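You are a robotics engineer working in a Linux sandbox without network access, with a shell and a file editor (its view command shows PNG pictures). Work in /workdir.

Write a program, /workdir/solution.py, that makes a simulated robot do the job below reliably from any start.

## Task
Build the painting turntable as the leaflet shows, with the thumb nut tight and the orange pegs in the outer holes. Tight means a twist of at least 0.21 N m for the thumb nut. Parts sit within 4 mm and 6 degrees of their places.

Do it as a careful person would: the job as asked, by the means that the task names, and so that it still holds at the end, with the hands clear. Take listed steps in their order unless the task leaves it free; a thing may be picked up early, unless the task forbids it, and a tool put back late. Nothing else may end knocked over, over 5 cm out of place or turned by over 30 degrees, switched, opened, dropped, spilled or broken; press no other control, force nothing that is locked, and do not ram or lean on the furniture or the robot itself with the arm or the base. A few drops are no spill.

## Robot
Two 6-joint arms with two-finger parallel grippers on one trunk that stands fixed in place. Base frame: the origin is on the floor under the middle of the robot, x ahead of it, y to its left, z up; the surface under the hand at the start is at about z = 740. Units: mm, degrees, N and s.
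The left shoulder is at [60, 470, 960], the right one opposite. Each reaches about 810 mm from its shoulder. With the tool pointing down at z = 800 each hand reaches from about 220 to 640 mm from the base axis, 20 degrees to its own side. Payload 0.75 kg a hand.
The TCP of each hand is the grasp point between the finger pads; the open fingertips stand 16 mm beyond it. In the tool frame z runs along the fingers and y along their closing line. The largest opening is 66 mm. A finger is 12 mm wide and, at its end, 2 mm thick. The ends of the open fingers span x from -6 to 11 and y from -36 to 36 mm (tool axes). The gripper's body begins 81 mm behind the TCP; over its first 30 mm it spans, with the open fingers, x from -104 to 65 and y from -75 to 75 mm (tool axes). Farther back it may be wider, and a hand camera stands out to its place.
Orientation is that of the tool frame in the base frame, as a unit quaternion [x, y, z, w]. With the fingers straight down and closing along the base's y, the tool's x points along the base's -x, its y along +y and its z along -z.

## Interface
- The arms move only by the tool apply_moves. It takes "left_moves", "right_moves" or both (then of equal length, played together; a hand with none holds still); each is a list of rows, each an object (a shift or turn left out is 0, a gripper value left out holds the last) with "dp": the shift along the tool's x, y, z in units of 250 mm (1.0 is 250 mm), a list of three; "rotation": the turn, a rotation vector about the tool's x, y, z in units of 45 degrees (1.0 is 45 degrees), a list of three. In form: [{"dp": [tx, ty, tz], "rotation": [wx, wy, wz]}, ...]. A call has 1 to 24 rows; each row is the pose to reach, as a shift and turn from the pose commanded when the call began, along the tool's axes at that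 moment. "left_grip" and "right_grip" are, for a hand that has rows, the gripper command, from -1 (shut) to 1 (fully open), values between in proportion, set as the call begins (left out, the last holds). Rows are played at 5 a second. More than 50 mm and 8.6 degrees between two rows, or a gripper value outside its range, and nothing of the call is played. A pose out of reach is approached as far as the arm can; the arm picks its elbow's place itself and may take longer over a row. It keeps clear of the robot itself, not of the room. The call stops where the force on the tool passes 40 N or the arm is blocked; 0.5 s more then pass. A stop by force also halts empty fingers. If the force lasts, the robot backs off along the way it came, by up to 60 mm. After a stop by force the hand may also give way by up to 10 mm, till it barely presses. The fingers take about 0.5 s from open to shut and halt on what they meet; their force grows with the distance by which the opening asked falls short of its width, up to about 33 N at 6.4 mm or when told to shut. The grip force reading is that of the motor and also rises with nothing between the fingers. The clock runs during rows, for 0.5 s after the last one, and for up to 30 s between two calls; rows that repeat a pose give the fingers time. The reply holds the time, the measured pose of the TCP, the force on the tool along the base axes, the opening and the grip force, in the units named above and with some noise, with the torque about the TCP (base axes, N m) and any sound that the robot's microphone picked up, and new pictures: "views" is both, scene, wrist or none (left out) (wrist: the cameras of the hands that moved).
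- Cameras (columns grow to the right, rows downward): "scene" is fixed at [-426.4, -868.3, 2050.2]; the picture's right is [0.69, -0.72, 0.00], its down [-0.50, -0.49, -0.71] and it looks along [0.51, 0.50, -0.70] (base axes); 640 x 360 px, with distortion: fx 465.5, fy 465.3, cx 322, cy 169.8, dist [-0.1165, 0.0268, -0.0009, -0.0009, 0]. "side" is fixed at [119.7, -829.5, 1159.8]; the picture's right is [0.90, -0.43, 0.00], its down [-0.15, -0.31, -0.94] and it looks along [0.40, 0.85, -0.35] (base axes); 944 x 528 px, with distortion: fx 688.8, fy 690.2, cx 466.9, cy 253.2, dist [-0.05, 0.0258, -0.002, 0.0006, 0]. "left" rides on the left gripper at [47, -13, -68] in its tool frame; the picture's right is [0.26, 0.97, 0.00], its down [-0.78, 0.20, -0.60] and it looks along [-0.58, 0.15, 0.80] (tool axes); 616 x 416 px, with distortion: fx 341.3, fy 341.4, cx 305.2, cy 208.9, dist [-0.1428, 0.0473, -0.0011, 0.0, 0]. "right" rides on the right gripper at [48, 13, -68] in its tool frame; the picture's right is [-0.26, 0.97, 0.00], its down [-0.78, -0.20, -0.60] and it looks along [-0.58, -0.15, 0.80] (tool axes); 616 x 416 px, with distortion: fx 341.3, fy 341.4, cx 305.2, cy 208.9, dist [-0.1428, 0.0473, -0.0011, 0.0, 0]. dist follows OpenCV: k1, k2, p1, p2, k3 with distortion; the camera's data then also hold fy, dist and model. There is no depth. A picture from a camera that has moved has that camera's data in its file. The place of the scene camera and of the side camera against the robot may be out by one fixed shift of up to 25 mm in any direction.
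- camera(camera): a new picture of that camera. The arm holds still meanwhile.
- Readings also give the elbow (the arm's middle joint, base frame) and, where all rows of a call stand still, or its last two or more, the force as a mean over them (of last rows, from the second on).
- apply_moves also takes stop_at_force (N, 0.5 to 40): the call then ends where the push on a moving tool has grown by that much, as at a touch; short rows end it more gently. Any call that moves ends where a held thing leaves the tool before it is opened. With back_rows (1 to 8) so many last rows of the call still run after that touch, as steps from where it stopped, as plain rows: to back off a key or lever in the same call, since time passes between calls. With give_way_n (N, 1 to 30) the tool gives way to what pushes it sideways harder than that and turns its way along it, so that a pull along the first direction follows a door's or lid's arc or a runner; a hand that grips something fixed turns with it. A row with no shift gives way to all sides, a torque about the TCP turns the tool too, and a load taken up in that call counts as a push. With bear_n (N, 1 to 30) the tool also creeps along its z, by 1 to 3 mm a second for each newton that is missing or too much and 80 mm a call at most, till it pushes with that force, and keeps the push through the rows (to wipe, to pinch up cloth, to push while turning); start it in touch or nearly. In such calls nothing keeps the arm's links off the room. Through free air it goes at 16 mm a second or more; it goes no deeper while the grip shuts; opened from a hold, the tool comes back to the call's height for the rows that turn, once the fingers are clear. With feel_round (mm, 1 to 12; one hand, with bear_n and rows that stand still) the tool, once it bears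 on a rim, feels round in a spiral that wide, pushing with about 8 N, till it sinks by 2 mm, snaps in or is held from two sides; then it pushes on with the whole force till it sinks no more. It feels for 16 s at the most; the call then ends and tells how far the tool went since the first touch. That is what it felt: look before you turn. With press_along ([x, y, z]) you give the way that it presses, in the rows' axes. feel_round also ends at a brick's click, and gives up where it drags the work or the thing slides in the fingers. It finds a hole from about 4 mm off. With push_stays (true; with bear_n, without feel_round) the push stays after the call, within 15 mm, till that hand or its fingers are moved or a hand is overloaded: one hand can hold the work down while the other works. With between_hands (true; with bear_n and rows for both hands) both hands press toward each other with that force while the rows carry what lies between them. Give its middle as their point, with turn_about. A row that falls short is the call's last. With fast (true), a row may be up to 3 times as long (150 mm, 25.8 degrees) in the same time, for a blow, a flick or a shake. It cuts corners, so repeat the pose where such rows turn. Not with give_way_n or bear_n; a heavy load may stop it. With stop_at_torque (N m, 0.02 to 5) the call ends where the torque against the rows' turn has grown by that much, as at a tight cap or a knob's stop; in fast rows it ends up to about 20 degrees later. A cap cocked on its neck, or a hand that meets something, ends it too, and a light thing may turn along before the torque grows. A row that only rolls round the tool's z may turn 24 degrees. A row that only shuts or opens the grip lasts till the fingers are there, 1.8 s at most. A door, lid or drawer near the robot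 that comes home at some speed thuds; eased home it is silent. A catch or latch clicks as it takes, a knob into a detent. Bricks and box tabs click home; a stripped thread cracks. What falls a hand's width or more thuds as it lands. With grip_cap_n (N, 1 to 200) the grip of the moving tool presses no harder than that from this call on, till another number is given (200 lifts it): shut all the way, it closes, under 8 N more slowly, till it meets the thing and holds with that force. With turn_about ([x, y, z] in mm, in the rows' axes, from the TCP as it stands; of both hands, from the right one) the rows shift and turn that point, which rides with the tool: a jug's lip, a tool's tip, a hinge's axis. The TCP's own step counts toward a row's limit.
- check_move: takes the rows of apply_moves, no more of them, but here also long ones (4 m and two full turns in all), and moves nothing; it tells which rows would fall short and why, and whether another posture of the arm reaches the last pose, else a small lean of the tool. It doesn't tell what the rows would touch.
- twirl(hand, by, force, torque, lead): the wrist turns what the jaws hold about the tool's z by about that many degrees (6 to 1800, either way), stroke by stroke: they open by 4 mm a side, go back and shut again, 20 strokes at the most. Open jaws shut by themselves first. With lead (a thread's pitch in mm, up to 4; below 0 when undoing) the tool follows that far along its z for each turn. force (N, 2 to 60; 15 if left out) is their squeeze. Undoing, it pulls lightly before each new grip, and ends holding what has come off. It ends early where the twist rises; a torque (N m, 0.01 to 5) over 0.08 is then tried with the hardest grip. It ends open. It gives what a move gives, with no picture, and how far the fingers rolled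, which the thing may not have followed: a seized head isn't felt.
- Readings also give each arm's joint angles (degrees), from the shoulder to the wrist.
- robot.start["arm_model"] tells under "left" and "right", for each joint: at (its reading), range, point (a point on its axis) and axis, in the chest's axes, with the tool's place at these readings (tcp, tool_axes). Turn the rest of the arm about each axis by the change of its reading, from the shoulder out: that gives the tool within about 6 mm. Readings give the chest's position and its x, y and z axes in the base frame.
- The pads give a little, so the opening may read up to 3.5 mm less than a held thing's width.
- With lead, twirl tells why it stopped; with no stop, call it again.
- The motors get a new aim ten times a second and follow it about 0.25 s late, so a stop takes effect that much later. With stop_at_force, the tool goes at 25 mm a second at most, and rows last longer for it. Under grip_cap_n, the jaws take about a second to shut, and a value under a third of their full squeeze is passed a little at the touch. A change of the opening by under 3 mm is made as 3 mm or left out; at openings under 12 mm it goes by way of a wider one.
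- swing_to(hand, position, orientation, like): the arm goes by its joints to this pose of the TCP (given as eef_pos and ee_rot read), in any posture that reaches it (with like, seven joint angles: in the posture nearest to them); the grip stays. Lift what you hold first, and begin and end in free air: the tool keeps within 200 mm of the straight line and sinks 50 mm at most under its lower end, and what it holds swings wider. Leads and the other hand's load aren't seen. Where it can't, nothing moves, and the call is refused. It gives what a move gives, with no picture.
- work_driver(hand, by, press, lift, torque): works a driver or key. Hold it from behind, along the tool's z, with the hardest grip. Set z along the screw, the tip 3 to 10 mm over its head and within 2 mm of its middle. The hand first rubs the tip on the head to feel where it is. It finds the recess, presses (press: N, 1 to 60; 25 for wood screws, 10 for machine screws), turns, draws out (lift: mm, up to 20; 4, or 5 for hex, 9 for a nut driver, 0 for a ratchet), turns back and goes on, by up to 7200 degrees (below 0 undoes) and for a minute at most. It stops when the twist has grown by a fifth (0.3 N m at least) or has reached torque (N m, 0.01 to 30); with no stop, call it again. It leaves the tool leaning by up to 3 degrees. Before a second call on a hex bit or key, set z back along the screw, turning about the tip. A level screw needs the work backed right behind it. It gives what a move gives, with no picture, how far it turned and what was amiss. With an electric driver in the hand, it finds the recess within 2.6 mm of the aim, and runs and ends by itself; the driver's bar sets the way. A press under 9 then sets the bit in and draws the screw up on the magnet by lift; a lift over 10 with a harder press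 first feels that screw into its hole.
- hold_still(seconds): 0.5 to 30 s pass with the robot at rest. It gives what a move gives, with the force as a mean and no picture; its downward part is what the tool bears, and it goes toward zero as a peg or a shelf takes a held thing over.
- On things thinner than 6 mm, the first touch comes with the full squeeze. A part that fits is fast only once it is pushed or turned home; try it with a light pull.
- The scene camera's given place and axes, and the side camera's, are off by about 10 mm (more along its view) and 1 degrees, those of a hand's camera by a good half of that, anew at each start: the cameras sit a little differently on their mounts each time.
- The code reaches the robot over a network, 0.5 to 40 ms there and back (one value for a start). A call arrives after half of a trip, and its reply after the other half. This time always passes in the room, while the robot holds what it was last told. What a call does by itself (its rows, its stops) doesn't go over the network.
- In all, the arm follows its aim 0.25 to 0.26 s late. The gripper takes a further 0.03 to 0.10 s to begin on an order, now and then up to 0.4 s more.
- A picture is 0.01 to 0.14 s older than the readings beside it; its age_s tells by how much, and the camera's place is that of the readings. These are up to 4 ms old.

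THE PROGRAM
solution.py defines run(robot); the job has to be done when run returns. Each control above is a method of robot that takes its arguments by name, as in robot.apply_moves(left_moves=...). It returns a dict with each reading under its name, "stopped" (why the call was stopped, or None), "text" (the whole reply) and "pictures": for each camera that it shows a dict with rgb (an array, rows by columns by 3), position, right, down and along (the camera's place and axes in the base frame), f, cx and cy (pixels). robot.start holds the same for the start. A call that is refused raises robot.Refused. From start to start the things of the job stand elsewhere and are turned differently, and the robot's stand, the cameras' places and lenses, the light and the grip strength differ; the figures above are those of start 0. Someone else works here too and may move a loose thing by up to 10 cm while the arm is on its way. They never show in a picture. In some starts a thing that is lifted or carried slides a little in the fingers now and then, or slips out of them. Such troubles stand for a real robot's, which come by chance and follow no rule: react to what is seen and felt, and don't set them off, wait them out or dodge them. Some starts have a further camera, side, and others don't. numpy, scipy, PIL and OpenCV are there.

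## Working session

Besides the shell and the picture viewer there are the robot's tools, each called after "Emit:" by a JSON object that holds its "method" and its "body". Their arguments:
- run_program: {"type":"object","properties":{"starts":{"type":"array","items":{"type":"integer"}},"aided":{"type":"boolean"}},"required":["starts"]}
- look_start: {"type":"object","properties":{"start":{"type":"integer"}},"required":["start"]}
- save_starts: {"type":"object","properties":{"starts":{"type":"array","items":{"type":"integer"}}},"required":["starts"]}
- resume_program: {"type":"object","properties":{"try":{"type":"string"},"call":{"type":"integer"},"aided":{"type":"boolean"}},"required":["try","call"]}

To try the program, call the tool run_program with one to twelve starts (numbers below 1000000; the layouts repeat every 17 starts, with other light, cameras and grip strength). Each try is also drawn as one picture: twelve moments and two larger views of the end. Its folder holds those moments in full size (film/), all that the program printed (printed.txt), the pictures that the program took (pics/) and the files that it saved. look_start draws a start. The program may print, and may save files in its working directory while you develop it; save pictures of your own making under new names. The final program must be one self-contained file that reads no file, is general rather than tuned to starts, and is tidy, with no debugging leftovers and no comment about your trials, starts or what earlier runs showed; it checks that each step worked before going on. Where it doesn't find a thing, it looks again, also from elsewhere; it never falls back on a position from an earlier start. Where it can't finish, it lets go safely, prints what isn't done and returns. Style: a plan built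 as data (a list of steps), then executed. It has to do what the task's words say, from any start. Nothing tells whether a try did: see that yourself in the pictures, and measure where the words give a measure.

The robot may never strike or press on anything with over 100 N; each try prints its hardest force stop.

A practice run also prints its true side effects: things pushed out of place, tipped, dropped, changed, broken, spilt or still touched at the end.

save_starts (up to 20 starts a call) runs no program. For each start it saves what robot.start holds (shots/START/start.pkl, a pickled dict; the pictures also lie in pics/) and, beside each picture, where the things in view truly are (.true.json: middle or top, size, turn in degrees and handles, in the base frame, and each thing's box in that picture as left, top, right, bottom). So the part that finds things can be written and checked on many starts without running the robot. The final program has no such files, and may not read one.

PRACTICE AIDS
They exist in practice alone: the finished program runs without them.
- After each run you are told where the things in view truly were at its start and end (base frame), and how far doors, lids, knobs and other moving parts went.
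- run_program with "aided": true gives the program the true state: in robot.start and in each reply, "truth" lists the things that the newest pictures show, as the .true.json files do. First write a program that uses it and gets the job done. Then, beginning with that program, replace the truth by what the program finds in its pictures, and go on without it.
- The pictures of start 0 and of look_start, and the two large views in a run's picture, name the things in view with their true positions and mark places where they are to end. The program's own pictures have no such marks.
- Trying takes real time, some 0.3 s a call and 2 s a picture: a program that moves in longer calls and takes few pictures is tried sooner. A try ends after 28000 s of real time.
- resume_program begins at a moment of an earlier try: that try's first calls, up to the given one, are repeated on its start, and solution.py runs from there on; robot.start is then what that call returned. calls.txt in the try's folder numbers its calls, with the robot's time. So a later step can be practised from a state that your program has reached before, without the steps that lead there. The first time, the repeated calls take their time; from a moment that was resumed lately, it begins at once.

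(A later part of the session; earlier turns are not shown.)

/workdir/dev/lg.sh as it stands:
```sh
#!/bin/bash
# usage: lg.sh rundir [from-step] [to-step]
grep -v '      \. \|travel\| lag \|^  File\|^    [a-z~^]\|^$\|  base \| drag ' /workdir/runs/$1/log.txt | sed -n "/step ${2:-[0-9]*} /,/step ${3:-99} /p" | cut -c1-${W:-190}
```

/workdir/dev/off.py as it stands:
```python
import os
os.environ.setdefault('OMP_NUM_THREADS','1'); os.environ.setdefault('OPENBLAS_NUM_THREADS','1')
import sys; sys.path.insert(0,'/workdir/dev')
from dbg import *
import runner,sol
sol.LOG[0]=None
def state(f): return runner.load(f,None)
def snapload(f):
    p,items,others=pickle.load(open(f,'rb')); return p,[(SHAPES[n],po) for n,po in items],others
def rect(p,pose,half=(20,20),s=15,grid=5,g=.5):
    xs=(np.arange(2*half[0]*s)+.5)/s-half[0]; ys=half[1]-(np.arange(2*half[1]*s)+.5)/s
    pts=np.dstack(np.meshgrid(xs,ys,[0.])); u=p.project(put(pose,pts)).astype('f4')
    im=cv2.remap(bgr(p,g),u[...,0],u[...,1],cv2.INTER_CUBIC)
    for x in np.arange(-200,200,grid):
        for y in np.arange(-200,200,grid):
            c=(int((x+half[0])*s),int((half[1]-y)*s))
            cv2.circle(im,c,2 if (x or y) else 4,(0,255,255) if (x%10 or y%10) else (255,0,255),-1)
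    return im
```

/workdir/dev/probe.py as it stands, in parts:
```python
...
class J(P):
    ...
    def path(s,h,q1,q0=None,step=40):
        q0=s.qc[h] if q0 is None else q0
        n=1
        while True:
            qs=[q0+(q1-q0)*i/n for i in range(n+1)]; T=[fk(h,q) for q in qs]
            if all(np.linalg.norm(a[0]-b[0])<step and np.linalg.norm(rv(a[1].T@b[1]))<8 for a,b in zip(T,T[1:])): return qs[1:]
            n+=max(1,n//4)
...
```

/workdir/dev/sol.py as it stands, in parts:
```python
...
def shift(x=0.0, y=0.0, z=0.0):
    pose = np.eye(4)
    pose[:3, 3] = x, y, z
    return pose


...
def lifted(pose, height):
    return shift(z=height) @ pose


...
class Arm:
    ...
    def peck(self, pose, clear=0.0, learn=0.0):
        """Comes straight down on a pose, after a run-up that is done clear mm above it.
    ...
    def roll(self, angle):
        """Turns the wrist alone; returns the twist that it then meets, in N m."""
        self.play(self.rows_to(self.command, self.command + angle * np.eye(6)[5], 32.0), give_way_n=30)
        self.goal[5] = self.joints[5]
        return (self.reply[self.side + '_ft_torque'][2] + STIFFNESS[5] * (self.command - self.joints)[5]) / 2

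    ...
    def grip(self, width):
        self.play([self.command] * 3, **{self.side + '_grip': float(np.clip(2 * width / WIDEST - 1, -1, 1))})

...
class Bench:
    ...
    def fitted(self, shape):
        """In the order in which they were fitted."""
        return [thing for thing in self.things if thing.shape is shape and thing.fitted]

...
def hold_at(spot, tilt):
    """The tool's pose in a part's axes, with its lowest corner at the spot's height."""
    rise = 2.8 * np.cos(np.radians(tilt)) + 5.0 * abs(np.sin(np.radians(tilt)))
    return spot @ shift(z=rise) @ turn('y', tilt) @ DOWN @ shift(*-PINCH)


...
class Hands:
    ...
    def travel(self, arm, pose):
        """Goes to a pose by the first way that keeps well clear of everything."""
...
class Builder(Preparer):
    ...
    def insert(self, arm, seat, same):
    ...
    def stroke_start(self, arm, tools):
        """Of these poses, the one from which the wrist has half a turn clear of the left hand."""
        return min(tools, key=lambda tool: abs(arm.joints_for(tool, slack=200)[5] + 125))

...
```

```bash
cd /workdir && W=200 dev/lg.sh 053_start47 24 25 | grep -v "host\|post \[" | head -40; W=200 dev/lg.sh 053_start44 14 15 | head -22; W=200 dev/lg.sh 053_start50 7 8 | head -34
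```

```text
1051 === step 24 fit panel 2 wall 2142 cpu 343
1056   work [(332.7 45.2 767.4 y-9.1 l0.0) m0.97 s0.76 t1.00] was (332.9 45.1 768.0 y-9.3 l0.0)
1056   cross [(332.3 44.1 776.5 y81.2 l0.5) m0.82 s0.92 t1.00] spin 0.00
1060   grasp panel (463.1 261.0 748.0 y171.6 l0.0) tool (468.9 260.1 821.8 y171.6 l168.0) cost 9.69 opening 25
1063   see panel [(454.5 266.4 747.9 y171.5 l0.0) m0.41 s0.61 t0.85] moved [-8.6  5.4 -0.1]
1063 TROUBLE fit panel 2 the panel was not where it had been Traceback (most recent call last):
           ~~~~~~~~~^^^^^^^^^^^^^^^^^^^
sol.Trouble: the panel was not where it had been
1077   find panel [(463.7 262.1 748.0 y171.5 l0.0) m0.93 s0.91 t0.45]
1080   work [(332.8 45.4 767.6 y-9.2 l0.0) m0.95 s0.69 t1.00] was (332.7 45.2 768.0 y-9.1 l0.0)
1080   cross [(332.3 44.4 776.6 y81.2 l0.5) m0.84 s0.91 t1.00] spin 0.01
1084   grasp panel (463.7 262.1 748.0 y171.5 l0.0) tool (469.4 261.3 821.8 y171.5 l168.0) cost 9.65 opening 25
1087   see panel [(469.8 264.3 748.1 y171.6 l0.0) m0.48 s0.67 t0.69] moved [6.1 2.2 0.1]
1090   see panel [(471.5 263.9 748.5 y171.5 l0.0) m0.43 s0.67 t0.80] moved [ 1.8 -0.5  0.4]
1090 TROUBLE fit panel 2 the panel was not where it had been Traceback (most recent call last):
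           ~~~~~~~~~^^^^^^^^^^^^^^^^^^^
sol.Trouble: the panel was not where it had been
1106   find panel [(463.2 261.9 748.0 y171.5 l0.0) m0.94 s0.88 t0.43]
1109   work [(333.1 45.5 767.7 y-9.2 l0.0) m0.95 s0.66 t1.00] was (332.8 45.4 768.0 y-9.2 l0.0)
1109   cross [(332.6 44.3 776.6 y81.2 l0.5) m0.83 s0.89 t1.00] spin -0.02
1113   grasp panel (463.2 261.9 748.0 y171.5 l0.0) tool (469.0 261.1 821.8 y171.5 l168.0) cost 9.68 opening 25
1116   see panel [(462.3 265.3 747.9 y171.6 l0.0) m0.51 s0.64 t0.96] moved [-0.9  3.4 -0.1]
1119   see panel [(466.7 264.8 748.0 y171.5 l0.0) m0.45 s0.67 t0.94] moved [ 4.4 -0.5  0.1]
1122   shut 2.00 32.80 error [-0.68  0.38  0.04  0.11 -0.16 -0.06]
1126   load panel [(464.3 265.2 783.7 y171.0 l0.5) m0.92 s0.26 t0.03] change [-0.12  0.09  0.25  0.06 -0.26 -0.08] or 0.71 [ 1.8 -0.2 -2.5 -0.1  1.2 -0.1] width 2.00
1130   watch (335.1 -30.0 950.7 y-132.3 l144.1) 9.91 25
1132   load panel [(432.3 28.1 869.2 y-98.9 l0.5) m0.89 s0.73 t0.82] change [ 2.47 -0.19 -0.24  0.21  0.01  0.11] or 0.88 [ 2.5 -0.2 -0.3  0.2  0.   0.1] width 2.00
1138   above [[0.2, -0.2, 84.9], [-0.0, -0.2, 85.6]]
1141   load panel [(431.8 29.2 840.7 y-99.1 l0.4) m0.85 s0.76 t0.86] change [ 0.18 -0.01  0.36  0.29  0.06  0.04] or 0.85 [ 0.2 -0.   0.4  0.3  0.1  0. ] width 2.00
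1141   entered to 72.94 of 80.00 (0.1 0.2 72.5 y0.0 l0.5) [-0.07 -0.21  1.56]
1152   load panel [(433.2 28.5 768.0 y-99.0 l0.1) m0.85 s0.43 t0.78] change [-0.25 -0.02 -0.34 -0.35 -0.57 -0.08] or 0.83 [ 1.4 -0.   0.  -0.4 -0.6 -0.1] width 2.00
1152   lowered to -0.06 aim -7.76 (0.5 1.8 -0.2 y0.2 l0.1) [-1.23  0.71  5.61]
1158 fitted panel [(432.3 33.2 768.3 y81.1 l0.2) m0.97 s0.53 t0.18] off [ 3.8  0.1  0.3 -0.1 -0.1  0.1]
1158 === step 25 fit panel 3 wall 2316 cpu 371
 587 === step 14 fit peg 1 wall 1244 cpu 178
 590   work [(323.5 47.5 767.9 y-7.3 l0.0) m0.85 s0.75 t1.00] was (323.5 47.9 767.9 y-7.3 l0.0)
 590   cross [(324.3 46.7 775.8 y103.4 l0.3) m0.77 s0.90 t1.00] spin 0.00
 590   grasp peg (356.6 -301.4 740.0 y-0.0 l0.0) tool (363.7 -297.3 775.7 y-150.0 l156.0) cost 7.16 opening 35
 593   see peg [(366.6 -291.4 740.0 y-0.0 l0.0) m0.00 s1.00 t0.00] moved [10. 10.  0.]
 593 TROUBLE fit peg 1 the peg was not where it had been Traceback (most recent call last):
           ~~~~~~~~~^^^^^^^^^^^^^^^^^^^
sol.Trouble: the peg was not where it had been
 611   find peg [(415.0 -230.6 751.3 y50.7 l98.5) m0.82 s1.00 t0.42]
 614   work [(323.6 47.4 767.7 y-7.3 l0.0) m0.86 s0.76 t1.00] was (323.5 47.5 767.9 y-7.3 l0.0)
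 614   cross [(324.3 46.6 775.7 y103.4 l0.4) m0.77 s0.88 t1.00] spin -0.02
 614   grasp peg (415.0 -230.6 751.3 y50.7 l98.5) tool (396.1 -258.5 758.0 y-143.9 l128.6) cost 14.86 opening 35
 617   see peg [(415.5 -229.5 751.4 y51.6 l98.5) m0.86 s1.00 t0.71] moved [0.5 1.1 0.1]
 620   see peg [(415.5 -229.5 751.5 y51.4 l98.5) m0.85 s1.00 t0.68] moved [-0.  -0.   0.1]
 623   shut 11.60 33.00 error [ 3.32 -1.49  1.6   0.56  0.62  0.02]
 627   load peg [(417.9 -227.9 791.2 y51.3 l99.3) m0.11 s0.39 t0.70] change [ 0.07 -0.06 -0.09  0.03 -0.32  0.02] or 0.83 [-3.7 -0.2  1.8  0.1 -0.2  0.1] width 11.60
 632   watch (361.8 173.3 899.8 y27.3 l144.9) 68.59 79
 634   cross [(323.4 45.5 776.4 y103.5 l0.1) m0.79 s0.90 t1.00] spin 0.15
 634   host left cross arm [(323.7 45.6 802.6 y103.7 l0.2) m0.88 s0.76 t1.00] change [ 0.03 -1.83 -0.37 -0.1   0.13  0.06]
 634   host right cross arm [(323.8 48.3 802.8 y103.5 l0.1) m0.63 s0.26 t1.00] change [ 0.4   1.01 -0.1   0.    0.06 -0.15]
 634   load peg [(317.6 114.0 833.4 y117.8 l2.0) m0.46 s0.87 t0.69] change [-0.23 -0.12  0.71  0.08 -1.07  0.06] or 0.56 [ 1.9 -0.2 -2.9  0.2  2.5  0.1] width 11.60
 637   above [[-0.1, -0.0, 16.4]]
 221 === step 7 fit the lower cross arm wall 371 cpu 74
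 225   work [(325.3 37.0 767.6 y-3.9 l0.0) m0.86 s0.76 t1.00] was (325.4 36.8 767.5 y-4.0 l0.0)
 225   cross [(324.9 36.8 775.3 y102.3 l0.0) m0.71 s1.00 t1.00] spin -0.65
 225   rake (769.1 -368.5 740.0 y107.1 l0.0) (739.9 -297.4 768.2 y163.9 l128.0) (687.1 -282.1 768.2 y163.9 l128.0) 0.97
 228   see cross arm [(769.6 -368.3 740.5 y107.2 l0.0) m0.93 s0.81 t0.94] moved [0.5 0.2 0.5]
 257   find cross arm [(708.4 -359.0 740.0 y98.9 l0.0) m0.93 s1.00 t1.00]
 257   rake (708.4 -359.0 740.0 y98.9 l0.0) (715.2 -434.2 769.4 y-136.6 l140.0) (675.3 -472.1 769.4 y-136.6 l140.0) 5.34
 260   see cross arm [(707.8 -358.5 739.8 y99.0 l0.0) m0.91 s0.91 t0.93] moved [-0.6  0.5 -0.2]
 289   find cross arm [(682.2 -392.8 740.0 y86.4 l0.0) m0.92 s0.94 t1.00]
 289   rake (682.2 -392.8 740.0 y86.4 l0.0) (675.9 -466.2 769.8 y-139.5 l156.0) (634.1 -501.9 769.8 y-139.5 l156.0) 4.37
 292   see cross arm [(682.0 -392.4 740.1 y86.6 l0.0) m0.92 s0.64 t1.00] moved [-0.2  0.4  0.1]
 321   find cross arm [(667.5 -434.5 740.0 y62.0 l0.0) m0.87 s1.00 t1.00]
 321   grasp cross arm (667.5 -434.5 740.0 y62.0 l0.0) tool (651.7 -464.1 759.7 y-118.0 l168.0) cost 8.17 opening 44
 324   see cross arm [(666.4 -435.4 740.8 y62.1 l0.0) m0.94 s0.79 t1.00] moved [-1.1 -1.   0.8]
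 328   see cross arm [(666.5 -435.3 740.6 y62.1 l0.0) m0.93 s0.81 t0.98] moved [ 0.1  0.1 -0.1]
 331   shut 21.20 26.90 error [-0.17 -1.35 -1.48  0.4  -0.08 -0.17]
 335   load cross arm [(664.7 -434.7 775.1 y61.5 l1.4) m0.86 s0.76 t0.67] change [ 0.05  0.23 -0.55 -0.57 -0.3   0.52] or 0.89 [-2.7  0.2  0.1 -0.7  0.1  0.6] width 21.20
 337   host right base [(325.0 37.0 767.7 y-4.0 l0.0) m1.00 s0.23 t1.00] change [-0.23  0.08  0.14 -0.02 -0.   -0.02]
 337   load cross arm [(326.6 38.3 848.1 y102.4 l0.8) m0.89 s0.76 t0.73] change [-0.37  0.01  0.26 -0.26  0.02  0.03] or 0.94 [-2.7 -0.   0.9 -0.3  0.3  0.1] width 21.20
 340   above [[-0.2, 0.3, 28.6]]
 342   load cross arm [(325.5 37.0 821.0 y103.7 l2.6) m0.60 s0.75 t0.69] change [ 0.56 -0.    0.73  0.24 -2.36 -1.04] or 0.90 [-2.2  0.  -0.1  0.2 -4.7 -1. ] width 21.20
 342   entered to 21.03 of 22.00 (2.5 -0.3 21.0 y1.4 l4.9) [-1.13 -2.95  6.57]
 345   host right base [(325.0 36.9 767.6 y-4.0 l0.0) m1.00 s0.22 t1.00] change [-0.28 -0.09  0.08 -0.03  0.01 -0.04]
 345   load cross arm [(324.0 38.5 842.4 y103.6 l4.7) m0.90 s0.77 t0.71] change [-0.01 -0.02  0.01  0.17 -0.18 -0.02] or 0.92 [-0.9 -0.   0.2  0.1 -0.1 -0. ] width 21.20
 348   above [[0.3, 0.1, 28.3]]
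 350   load cross arm [(324.6 37.8 817.8 y102.0 l0.2) m0.91 s0.77 t0.78] change [ 0.03 -0.02 -0.02  0.04  0.06  0.03] or 0.91 [ 0.  -0.  -0.   0.   0.1  0. ] width 21.20
 350   entered to 15.15 of 22.00 (0.3 -0.3 15.2 y-0.3 l0.2) [0.56 0.47 1.94]
 357   load cross arm [(325.7 37.1 803.2 y103.2 l3.3) m0.90 s0.76 t0.71] change [ 1.03 -0.02 -0.35  0.1  -2.94 -0.47] or 0.91 [ 0.1 -0.  -0.2  0.2 -2.8 -0.5] width 21.20
 357   lowered to 0.58 aim -9.92 (-0.6 -1.2 0.6 y1.0 l3.4) [-2.88 -6.76 13.83]
 363   cross [(325.3 37.4 776.5 y103.1 l0.2) m0.80 s0.89 t1.00] spin 0.78
 363 fitted cross arm [(325.3 37.1 802.8 y103.1 l1.0) m0.92 s0.84 t0.97] off [ 0.1 -0.1  0.2 -1.   0.1 -0. ]
 363 === step 8 fit the upper cross arm wall 618 cpu 142
```

```bash
cd /workdir && for s in 37 47 49; do echo; grep "  stroke" runs/053_start$s/log.txt | cut -c1-260 | sed 's/  */ /g' | tail -6; grep "roll" runs/053_start$s/log.txt | tail -5 | cut -c1-150; done
```

```text
 630 stroke 180.00 -0.04 [0.09 0.08 0.15 0.14 0.07 0.16 0.13 0.14 0.13 0.1 0.13 0.14 0.13 0.11 0.16 0.08 0.15 0.14 0.15 0.11 0.14 0.16 0.16 0.15 0.13 0.14 0.14 0.13 0.14 0.15 0.16 0.12 0.15 0.16 0.13] 30.70 [0.6 0.6 1.9]
 673 stroke 180.00 -0.04 [0.1 0.13 0.09 0.11 0.15 0.13 0.08 0.17 0.15 0.15 0.11 0.13 0.12 0.1 0.1 0.15 0.13 0.1 0.1 0.15 0.12 0.12 0.14 0.15 0.14 0.16 0.13 0.11 0.11 0.14 0.14 0.12 0.11 0.12 0.15] 30.90 [0.3 0.2 0.8]
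 716 stroke 180.00 -0.04 [0.16 0.1 0.15 0.12 0.11 0.15 0.13 0.15 0.1 0.11 0.12 0.16 0.1 0.09 0.12 0.13 0.09 0.13 0.11 0.1 0.12 0.11 0.13 0.1 0.17 0.14 0.13 0.13 0.12 0.11 0.13 0.18 0.13 0.11 0.14] 30.90 [-0. 0.4 2.2]
 759 stroke 180.00 -0.04 [0.15 0.14 0.09 0.14 0.16 0.12 0.12 0.1 0.15 0.09 0.09 0.12 0.1 0.11 0.09 0.14 0.11 0.14 0.09 0.12 0.16 0.09 0.1 0.11 0.13 0.11 0.13 0.18 0.17 0.16 0.15 0.16 0.13 0.14 0.16] 31.00 [0.6 0.4 2.2]
 802 stroke 180.00 -0.04 [0.15 0.17 0.17 0.12 0.19 0.11 0.17 0.09 0.15 0.12 0.13 0.15 0.13 0.09 0.1 0.15 0.15 0.16 0.15 0.16 0.17 0.13 0.14 0.16 0.13 0.16 0.17 0.16 0.17 0.14 0.15 0.12 0.14 0.16 0.19] 31.00 [0.2 0.5 1.1]
 814 stroke 25.00 -0.04 [0.21 0.23 0.3 0.37] 31.00 [-0.1 1. 3.1]
 801       . roll 5 0.16 31.00 39.46 [-0.6 -1.7  3.4] [318.3, 85.5, 818.8] [-0.4, 0.9, 2.0]
 802       . roll 5.00 0.19 31.00 44.22 [-0.5 -1.9  3.2] [318.3, 85.5, 818.9] [0.5, 0.1, 1.6]
 812       . roll 5 0.23 31.00 -121.01 [ 2.   2.3 10. ] [318.4, 85.6, 818.8] [0.0, 0.7, 0.7]
 813       . roll 5 0.30 31.00 -116.58 [-1.1 -3.   6.4] [318.4, 85.6, 818.8] [0.2, 1.8, 0.3]
 814       . roll 5 0.37 31.00 -111.99 [-0.4 -3.1  5. ] [318.4, 85.7, 818.8] [0.3, 0.3, 0.4]

 499 stroke 180.00 0.06 [-0.07 -0.05 -0.04 -0.03 -0.01 -0.01] 30.30 [ 1.9 -0.6 5.8]
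 513 stroke 180.00 0.06 [-0.01 0.02 -0.02 -0. 0.02 -0.02] 30.20 [-0.6 -0.6 3.3]
 527 stroke 180.00 0.06 [ 0. -0.01 -0. -0.01 -0.02 -0.02] 30.20 [-0.4 -0.2 5.2]
 541 stroke 180.00 0.06 [-0.01 0.02 0.02 0. 0.01 0.02] 30.20 [-1.8 -0.5 -1. ]
 555 stroke 180.00 0.06 [ 0.01 0.01 -0. 0.01 0.03 0.02] 30.60 [ 1.3 -0.4 5.1]
 571 stroke 103.00 0.06 [0.01 0.02 0.08 0.08 0.16 0.21 0.25 0.32] 30.60 [ 1. -1. 3.3]
 567       . roll 5 0.08 30.60 -47.01 [-1.  -2.7  8.1] [306.3, 128.6, 806.5] [-0.5, 2.0, 1.4]
 568       . roll 5 0.16 30.60 -42.66 [-0.7 -0.1  7.8] [306.3, 128.6, 806.5] [-0.5, 2.6, 2.2]
 569       . roll 5 0.21 30.60 -37.94 [ -5.5 -11.6   4.3] [306.3, 128.6, 806.5] [-1.0, 2.6, 1.9]
 570       . roll 5 0.25 30.60 -33.03 [ -6.5 -11.5   3.3] [306.3, 128.7, 806.5] [-0.4, 1.2, 0.4]
 571       . roll 5 0.32 30.60 -28.54 [ -6.8 -12.6   3.4] [306.3, 128.7, 806.5] [-0.4, 1.9, 1.4]

 487 stroke 180.00 0.09 [-0. -0.02 -0.02 -0. -0.01 0. ] 30.80 [ 0.5 -0. 0.5]
 501 stroke 180.00 0.09 [-0.01 -0.01 0.02 -0.02 -0.01 0.02] 30.80 [ 0.6 0. -2.2]
 515 stroke 180.00 0.08 [-0.02 0. 0. -0.01 -0.01 -0. ] 30.40 [-0.9 -0.4 5.1]
 529 stroke 180.00 0.08 [-0.01 0.01 0.04 0.01 0.01 0. ] 30.80 [ 0.7 -0.3 1.8]
 543 stroke 180.00 0.09 [ 0.01 0.01 -0.02 0.02 0.02 0.02] 30.80 [ 0.4 -0.2 -1.1]
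 554 stroke 49.00 0.09 [0.05 0.24 0.33] 30.00 [0.2 0.2 0.7]
 541       . roll 34 0.02 30.80 -16.80 [-2.9 -6.4  3.8] [316.9, 128.0, 812.7] [-0.6, 0.6, 0.4]
 542       . roll 34 0.02 30.80 17.21 [-3.2 -7.6  2.2] [316.9, 128.0, 812.7] [-0.4, 0.6, 2.1]
 543       . roll 34.00 0.02 30.80 51.05 [2.  3.7 6. ] [316.9, 128.0, 812.9] [-1.5, 1.3, 1.3]
 553       . roll 34 0.24 30.00 -86.25 [0.7 0.4 4.9] [317.5, 128.1, 813.0] [-0.2, 0.5, 0.7]
 554       . roll 5 0.33 30.00 -81.78 [-3.8 -7.7  2.2] [317.5, 128.1, 813.0] [-0.4, 0.1, 0.4]
```

```bash
cd /workdir && ls runs/053_start49/state_1[1238]* && cat > tmp/nut1.py <<'E'
arm, nut = b.use('right'), b.bench.fitted(NUT)[0]
tool = b.stroke_start(arm, [nut.pose @ same @ hold_at(shift(-TIP[0], 0, 8), 0) for same in NUTS.alike])
arm.grip(44); b.travel(arm, lifted(tool, 22)); arm.peck(tool, 8, learn=0.5); arm.grip(0)
for i in range(24):
    t=arm.roll(4)
    print(i,'q6 %.1f twist %.2f ft %.2f width %.1f left'%(arm.joints[5],t,arm.reply['right_ft_torque'][2],arm.width),arm.reply['left_eef_pos'],arm.reply['left_ft_torque'],[ (k,v) for k,v in arm.reply.items() if 'sound' in k or 'heard' in k])
    if t>1.0: break
print(arm.reply['text'])
E
f=$(ls runs/053_start49/state_12_*); echo "{\"state\":\"/workdir/$f\",\"script\":\"/workdir/tmp/nut1.py\"}" > dev/cfg.json; cat dev/cfg.json; for s in 37 43; do W=170 dev/lg.sh 053_start$s 25 26 | grep "load\|above\|entered\|lowered" | head -9;  grep -A14 "entered to 7" runs/053_start$s/log.txt | grep -B11 "lowered to 6" | cut -c1-170; done
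```

```text
runs/053_start49/state_11_393.pkl
runs/053_start49/state_12_558.pkl
runs/053_start49/state_13_563.pkl
runs/053_start49/state_18_736.pkl
{"state":"/workdir/runs/053_start49/state_12_558.pkl","script":"/workdir/tmp/nut1.py"}
1343   load panel [(532.9 201.9 784.1 y14.1 l0.6) m0.99 s0.15 t0.18] change [-0.01  0.03  0.26  0.05 -0.6   0.02] or 0.99 [-0.   0.   0.2  0.1 -1.4  0.2] width 1.90
1351   load panel [(231.3 11.5 868.2 y-96.1 l1.4) m0.79 s0.76 t0.93] change [-0.04  0.   -0.06 -0.17  0.09 -0.05] or 0.95 [ 6.9 -0.   0.  -0.2  0.1  0. ] width 1.90
1355   above [[0.4, -0.2, 85.6], [0.1, -0.2, 85.8]]
1358   load panel [(228.4 11.5 840.1 y-95.9 l0.6) m0.95 s0.75 t0.90] change [ 0.17 -0.08 -0.57 -0.05  0.59 -0.18] or 0.96 [ 0.2 -0.1 -0.6 -0.   0.6 -0.2] width 1.90
1358   entered to 72.98 of 80.00 (-0.9 -0.0 72.0 y0.0 l0.6) [ 0.52 -0.93  1.27]
1362   load panel [(229.0 8.8 828.4 y-96.2 l0.8) m0.95 s0.76 t0.89] change [-0.17  0.07 -0.22  0.18 -0.2   0.14] or 0.95 [-0.2  0.1 -0.2  0.2 -0.2  0.1] width 1.90
1362   lowered to 61.41 aim 51.98 (1.7 0.9 60.4 y-0.3 l0.8) [ 0.4  -1.9   1.11]
1368   load panel [(228.5 13.0 867.8 y-96.4 l0.3) m0.91 s0.76 t0.93] change [-0.25 -0.11 -0.19 -0.16  0.09  0.19] or 0.91 [-0.2 -0.1 -0.2 -0.2  0.1  0.2] width 1.90
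1372   above [[0.1, -0.3, 86.7], [-0.0, -0.3, 86.7]]
1314       . l z835.1 e [ 1.8 -0.6  7.4] r [-0.3 -0.2  0.2] dq [ 0.11 -0.5  -0.45  0.04  0.52 -0.33] tr [-0.3  0.9  1.7  0.4 -1.5  0.4] F [-1.  2.  8.] hold 
1316   load panel [(428.1 -11.7 767.3 y-96.1 l0.2) m0.86 s0.43 t0.72] change [ 0.09  0.11 -0.01  0.1   0.16  0.13] or 0.63 [-0.9 -0.1 -0.6  0.6 -0.5 -0.1] width 2.10
1316   lowered to -0.13 aim -7.89 (0.4 1.9 -0.4 y0.1 l0.2) [-0.6   1.79  8.26]
1317       . l z841.9 e [ 1.2 -0.6  0.8] r [-0.3 -0.1  0.2] dq [ 0.07  0.01 -0.1  -0.13 -0.18 -0.04] tr [-0.2  0.4  1.4  0.5 -0.8  0.1] F [-1.  1.  4.] hold 
1319       . l z850.5 e [ 1.6 -2.4  4.8] r [0.2 0.5 0.3] dq [-0.02  0.65 -2.25  0.34  1.86 -1.14] tr [-0.1 -1.6  3.   0.2 -2.6  1. ] F [-0.  0. -3.] hold 
1320       . l z866.5 e [ 1.7 -2.5  2.6] r [-0.   0.4  0.2] dq [ 0.03  0.73 -1.87  0.    1.25 -0.71] tr [-0.2 -1.7  2.6  0.5 -2.   0.6] F [ 1. -2. -4.]  
--
1358   entered to 72.98 of 80.00 (-0.9 -0.0 72.0 y0.0 l0.6) [ 0.52 -0.93  1.27]
1359       . l z910.7 e [ 0.1  0.7 -1.9] r [ 0.4 -0.2  0. ] dq [-0.1   0.24 -0.03  0.34  0.12 -0.2 ] tr [ 0.2 -1.3  0.3 -0.3  0.   0.3] F [ 2. -7. -2.] hold 
1360       . l z892.7 e [ 0.4 -1.   8.3] r [-0.5 -0.5 -0.1] dq [-0.14 -0.78 -0.31  0.35  0.45 -0.14] tr [ 0.2 -0.2  0.6 -0.4 -0.3  0.3] F [ 2. -2.  1.] hold 
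1362   load panel [(229.0 8.8 828.4 y-96.2 l0.8) m0.95 s0.76 t0.89] change [-0.17  0.07 -0.22  0.18 -0.2   0.14] or 0.95 [-0.2  0.1 -0.2  0.2 -0.2  0.1] width 1.90
1362   lowered to 61.41 aim 51.98 (1.7 0.9 60.4 y-0.3 l0.8) [ 0.4  -1.9   1.11]
1046   load panel [(469.1 214.8 784.1 y2.1 l0.3) m0.97 s0.17 t0.14] change [ 0.    0.08 -0.06  0.02 -0.27  0.  ] or 0.97 [ 2.  -0.1 -1.7 -0.  -2.3  0.2] width 2.00
1054   load panel [(231.1 33.1 868.5 y-94.1 l1.4) m0.84 s0.71 t0.98] change [ 1.33 -0.01 -0.49 -0.11 -0.17 -0.11] or 0.96 [ 1.  -0.1 -0.9 -0.2  0.3 -0.2] width 2.00
1058   above [[-0.3, 0.2, 85.9], [0.1, 0.2, 85.9]]
1061   load panel [(226.2 29.8 839.9 y-94.3 l0.5) m0.96 s0.71 t0.97] change [-0.53 -0.18 -0.65 -0.12  0.47  0.06] or 0.98 [-0.5 -0.1 -0.6 -0.1  0.5  0.1] width 2.00
1061   entered to 72.80 of 80.00 (-0.1 -0.1 72.1 y-0.0 l0.5) [ 0.52 -0.75  2.08]
1065   load panel [(227.5 27.3 828.5 y-94.3 l1.0) m0.94 s0.70 t0.97] change [ 0.17 -0.02 -0.05  0.1  -0.23 -0.01] or 0.94 [ 0.2 -0.  -0.1  0.1 -0.2 -0. ] width 2.00
1065   lowered to 62.34 aim 51.80 (2.2 1.4 60.6 y-0.0 l1.1) [ 0.4  -1.47  1.45]
1071   load panel [(225.1 34.4 866.7 y-94.2 l0.8) m0.93 s0.72 t0.98] change [-0.36 -0.07 -0.42 -0.11  0.29 -0.14] or 0.94 [-0.4 -0.1 -0.4 -0.1  0.3 -0.1] width 2.00
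1073   above [[-0.3, 0.0, 86.2], [-0.1, 0.0, 85.9]]
1017       . l z832.2 e [ 2.8 -1.1  8. ] r [-0.7 -0.3  0.1] dq [ 0.25 -0.5  -0.52 -0.32  0.37  0.22] tr [ 0.1  1.1  0.3  0.2 -0.2  0.2] F [-0.  2. 13.] hold 
1019   load panel [(428.8 14.3 767.6 y85.9 l0.3) m0.85 s0.46 t0.77] change [-0.68 -0.14 -0.01 -0.09 -0.9  -0.28] or 0.81 [-0.6 -0.1 -0.  -0.1 -0.9 -0.3] width 2.00
1019   lowered to 0.02 aim -8.19 (0.0 -3.2 -0.3 y0.3 l0.3) [-2.    2.95 12.53]
1020       . l z839.5 e [ 1.5 -1.   1.1] r [-0.6 -0.   0. ] dq [ 0.19 -0.04 -0.03 -0.5  -0.33  0.38] tr [ 0.2  0.6 -0.2  0.4  0.5  0. ] F [-2.  2.  6.] hold 
1022       . l z848.5 e [ 1.6 -1.5  3.7] r [0.3 0.1 0.1] dq [-0.04  0.58 -1.88  0.3   1.59 -0.48] tr [ 0.4 -1.4  1.2 -0.3 -1.2  0.7] F [ 2. -2. -3.] hold 
1023       . l z864.5 e [ 1.1 -1.6  2.3] r [0.4 0.4 0.1] dq [-0.01  0.86 -2.13  0.08  1.79 -0.46] tr [ 0.4 -1.7  1.4 -0.1 -1.4  0.7] F [ 1. -1. -4.]  
--
1061   entered to 72.80 of 80.00 (-0.1 -0.1 72.1 y-0.0 l0.5) [ 0.52 -0.75  2.08]
1062       . l z910.6 e [ 0.4  0.4 -1.7] r [0.3 0.3 0.3] dq [ 0.14  0.33 -0.2  -0.15  0.25 -0.1 ] tr [-0.2 -1.   1.1 -0.2 -0.6  0.1] F [ 3. -8. -0.] hold 
1063       . l z892.6 e [ 1.2 -1.5  9. ] r [-0.8 -0.1 -0. ] dq [ 0.15 -0.87 -0.38 -0.17  0.4   0.23] tr [-0.2  0.2  1.3 -0.2 -0.8 -0.2] F [ 1. -3.  1.] hold 
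1065   load panel [(227.5 27.3 828.5 y-94.3 l1.0) m0.94 s0.70 t0.97] change [ 0.17 -0.02 -0.05  0.1  -0.23 -0.01] or 0.94 [ 0.2 -0.  -0.1  0.1 -0.2 -0. ] width 2.00
1065   lowered to 62.34 aim 51.80 (2.2 1.4 60.6 y-0.0 l1.1) [ 0.4  -1.47  1.45]
```

Emit:
{"method": "resume_program", "body": {"try": "053_start49", "call": 558}}

```text
start 49: the program crashed; ended at 1065 s after 16 calls; force stops 0; side effects: spin arm is still touched; spin knob is still touched; picture: runs/054_start49/film.png
truly, at the start (base frame, mm): 
truly, at the end (base frame, mm): ball bearing middle [332.0, 45.0, 773.0], turned -17.0 degrees; turntable hub middle [332.0, 45.0, 801.0], turned 10.0 degrees; cross arm middle [332.0, 44.0, 809.0], turned 101.0 degrees; cross arm middle [331.0, 44.0, 809.0], turned 10.0 degrees; canvas peg middle [532.0, -317.0, 756.0], turned 149.0 degrees; grooved post middle [457.0, 379.0, 788.0], turned -91.0 degrees; splash panel middle [528.0, 332.0, 788.0], turned 3.0 degrees; canvas peg middle [567.0, -374.0, 763.0], turned -90.0 degrees; grooved post middle [526.0, 419.0, 788.0], turned -90.0 degrees; splash panel middle [530.0, 296.0, 788.0], turned 3.0 degrees; canvas peg middle [612.0, -374.0, 763.0], turned -90.0 degrees; grooved post middle [726.0, 353.0, 788.0], turned -97.0 degrees; splash panel middle [532.0, 260.0, 788.0], turned 3.0 degrees; canvas peg middle [686.0, -134.0, 756.0], turned -56.0 degrees; grooved post middle [793.0, 262.0, 788.0], turned -128.0 degrees; splash panel middle [534.0, 224.0, 788.0], turned 3.0 degrees
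0 q6 -126.4 twist 0.38 ft 0.38 width 30.8 left [317.7, 128.2, 813.0] [0.06, 0.12, -0.27] []
1 q6 -121.3 twist 0.20 ft 0.17 width 30.0 left [317.7, 128.2, 813.0] [0.13, 0.06, -0.18] []
2 q6 -117.6 twist 0.26 ft 0.25 width 29.8 left [317.7, 128.1, 813.1] [0.03, 0.0, -0.21] []
3 q6 -114.2 twist 0.33 ft 0.29 width 30.0 left [317.6, 128.0, 813.1] [0.0, 0.05, -0.26] []
4 q6 -110.6 twist 0.39 ft 0.35 width 30.0 left [317.6, 128.1, 813.1] [-0.06, 0.0, -0.34] []
5 q6 -106.9 twist 0.45 ft 0.42 width 30.0 left [317.7, 128.1, 813.1] [-0.05, 0.1, -0.32] []
6 q6 -102.5 twist 0.41 ft 0.41 width 30.0 left [317.7, 128.1, 813.1] [-0.04, 0.03, -0.33] []
7 q6 -96.6 twist 0.11 ft 0.10 width 29.0 left [317.8, 128.2, 813.1] [0.06, 0.02, -0.13] []
8 q6 -93.0 twist 0.16 ft 0.14 width 28.4 left [317.8, 128.3, 813.1] [0.0, 0.07, -0.15] []
9 q6 -90.0 twist 0.30 ft 0.26 width 28.2 left [317.8, 128.3, 813.1] [-0.03, 0.08, -0.19] []
10 q6 -85.1 twist 0.06 ft -0.08 width 23.6 left [317.6, 128.7, 812.9] [-0.08, 0.18, 0.12] []
Traceback (most recent call last):
  File "/workdir/dev/runner.py", line 40, in run
    exec(open(cfg['script']).read(),dict(vars(sol),b=b,robot=robot,save=save)); return
    ~~~~^^^^^^^^^^^^^^^^^^^^^^^^^^^^^^^^^^^^^^^^^^^^^^^^^^^^^^^^^^^^^^^^^^^^^^
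  File "<string>", line 5, in <module>
  File "/workdir/dev/sol.py", line 282, in roll
    self.play(self.rows_to(self.command, self.command + angle * np.eye(6)[5], 32.0), give_way_n=30)
    ~~~~~~~~~^^^^^^^^^^^^^^^^^^^^^^^^^^^^^^^^^^^^^^^^^^^^^^^^^^^^^^^^^^^^^^^^^^^^^^^^^^^^^^^^^^^^^^
  File "/workdir/dev/sol.py", line 210, in play
    raise Trouble('the %s arm was stopped' % self.side)
sol.Trouble: the right arm was stopped
```

```bash
cd /workdir && grep -B7 -A22 "left the tool" runs/053_start58/log.txt | grep -v "File\|^    [a-z~^]\|~~\| lag" | cut -c1-170; grep -B4 "left the tool" runs/048_start7/log.txt | cut -c1-170; grep -l "left the tool" runs/*/log.txt; grep -c "not where it had" runs/*/printed.txt | grep -v ":0"
```

```text
 182       . r z757.3 e [-0.8 -1.1 -0.3] r [ 0.1 -0.1  0.4] dq [ 0.   -0.19  0.46 -0.07 -0.44 -0.31] tr [ 0.6  0.8 -0.6 -0.1  0.6  1. ] F [-1. -2.  2.] hold 
 183   shut 28.90 26.80 error [-1.33  0.17 -0.58 -0.05  0.17  0.36]
 184       . r z764.7 e [ 1.1  2.1 -0.1] r [ 0.3 -0.5 -0.1] dq [ 0.16 -0.04 -0.04 -0.08 -0.49  0.36] tr [ 0.4 -0.7 -0.1 -0.1  0.8  0.3] F [ 1.  2. -4.] hold 
 185       . r z780.7 e [ 0.6  2.  -0.1] r [ 0.4 -0.4 -0.2] dq [ 0.17 -0.09  0.04  0.01 -0.52  0.35] tr [ 0.4 -0.7 -0.2 -0.1  0.9  0.3] F [ 1.  1. -4.]  
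 186       . r z796.7 e [-0.3  1.  -0.3] r [ 0.3 -0.4 -0.1] dq [ 0.19 -0.19  0.31 -0.06 -0.64  0.37] tr [ 0.4 -0.6 -0.5 -0.1  1.1  0.2] F [ 1.  0. -4.]  
 187   load bearing [(267.6 -248.5 779.7 y-149.7 l0.8) m0.96 s0.85 t1.00] change [ 0.88  0.   -0.05 -0.01 -0.26 -0.  ] or 0.94 [ 0.4 -0.1  0.6 -0.  -2.2  0. ] width 28.90
 187   travel right 2 0.90 19.60
 188 !! stopped in row 5 (right hand): the held thing left the tool; the commanded pose is now the measured one
 188 TROUBLE fit the bearing the right arm was stopped Traceback (most recent call last):
sol.Trouble: the right arm was stopped

 191       . r z831.1 e [-3.5 -2.6 -1.5] r [-0.8  0.5 -0. ] dq [ 0.2   0.17  0.29 -0.09  0.48  0.27] tr [ 0.2 -0.9 -0.5 -0.1  0.2  0.1] F [-1. -1. -4.] hold 
 193       . l z1031.4 e [-1.9 -1.5  2.3] r [-0.  -1.3 -0.1] dq [-0.8  -1.35  0.39  0.23 -0.33 -0.69] tr [ 0.9  0.5 -0.6 -0.3  0.4  0.6] F [ 0. -0. -2.] hold 
 193   travel right 1 5.00 25.00
 195   travel right 1 5.00 25.00
 197   travel right 1 5.00 25.00
 218       . r z764.3 e [-0.5  0.3 -0.3] r [-0.2  0.  -0.1] dq [ 0.13  0.06 -0.04 -0.15  0.11  0.3 ] tr [-0.1  0.9  0.2 -0.4 -0.3 -0. ] F [0. 1. 2.] hold 
 219   shut 57.10 25.20 error [-0.24 -0.56 -0.26 -0.1  -0.13 -0.06]
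 220       . r z771.6 e [-1.9 -0.8 -4.8] r [-0.3  0.5  0. ] dq [ 0.02  0.67 -0.02  0.11 -0.07 -0.07] tr [ 0.  -1.1  0.2 -0.7  0.   0.4] F [ 3.  2. -5.] hold 
 221       . r z787.6 e [-1.8 -0.7 -4.3] r [-0.1  0.4 -0.1] dq [-0.02  0.48  0.23  0.22 -0.38 -0.13] tr [ 0.1 -0.9 -0.6 -0.8  0.4  0.4] F [ 1.  1. -6.]  
 222 !! stopped in row 3 (right hand): the held thing left the tool; the commanded pose is now the measured one
runs/043_start0/log.txt
runs/045_start7/log.txt
runs/048_start7/log.txt
runs/053_start58/log.txt
runs/054_start49/log.txt
runs/027_start5/printed.txt:2
runs/032_start5/printed.txt:2
runs/042_start5/printed.txt:1
runs/044_start5/printed.txt:1
runs/045_start11/printed.txt:1
runs/048_start5/printed.txt:1
runs/053_start44/printed.txt:1
runs/053_start47/printed.txt:3
```

```bash
cd /workdir && for r in 043_start0 045_start7; do grep "=== step\|left the tool\|shut" runs/$r/log.txt | grep -B3 "left the tool" | cut -c1-150; done; python3 - <<'E'
import sys; sys.path.insert(0,'/workdir/dev')
from off import *
ims=[]
for f in ['1063_see_panel','1087_see_panel','1090_see_panel','1119_see_panel']:
    ims.append(cv2.resize(cv2.imread(f'/workdir/runs/053_start47/snaps/{f}.jpg'),None,fx=.6,fy=.6,interpolation=cv2.INTER_AREA))
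cv2.imwrite('/workdir/tmp/a.png',np.vstack([np.hstack(ims[:2]),np.hstack(ims[2:])]))
E
grep -h "see panel" runs/053_*/log.txt | awk '{print $9,$10}' | sort | head -30 | tr '\n' ';'
```

```text
 312   shut 30.00 32.60 error [-0.32 -0.22 -0.67 -0.01 -0.2  -0.08]
 334   shut 30.00 33.10 error [ 0.17 -0.2   0.38 -0.09  0.09 -0.02]
 364 === step 11 tighten the thumb nut wall 559 cpu 125
 554 !! stopped in row 1 (right hand): the held thing left the tool; the commanded pose is now the measured one
 563 !! stopped in row 4 (right hand): the held thing left the tool; the commanded pose is now the measured one
  82   shut 28.60 25.00 error [ 0.46 -0.56 -0.38  0.32  0.22  0.11]
  96 === step 3 draw the base nearer wall 302 cpu 48
 102   shut 9.90
 139 !! stopped in row 1 (right hand): the held thing left the tool; the commanded pose is now the measured one
m0.41 s0.61;m0.43 s0.67;m0.45 s0.67;m0.46 s0.68;m0.47 s0.69;m0.48 s0.67;m0.49 s0.63;m0.50 s0.67;m0.51 s0.63;m0.51 s0.64;m0.51 s0.64;m0.51 s0.65;m0.52 s0.65;m0.57 s0.64;m0.88 s0.62;m0.89 s0.60;m0.89 s0.67;m0.90 s0.59;m0.90 s0.60;m0.90 s0.67;m0.90 s0.68;m0.91 s0.60;m0.91 s0.76;m0.92 s0.58;m0.92 s0.76;m0.93 s0.65;m0.93 s0.67;m0.93 s0.67;m0.94 s0.55;m0.94 s0.59;
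```

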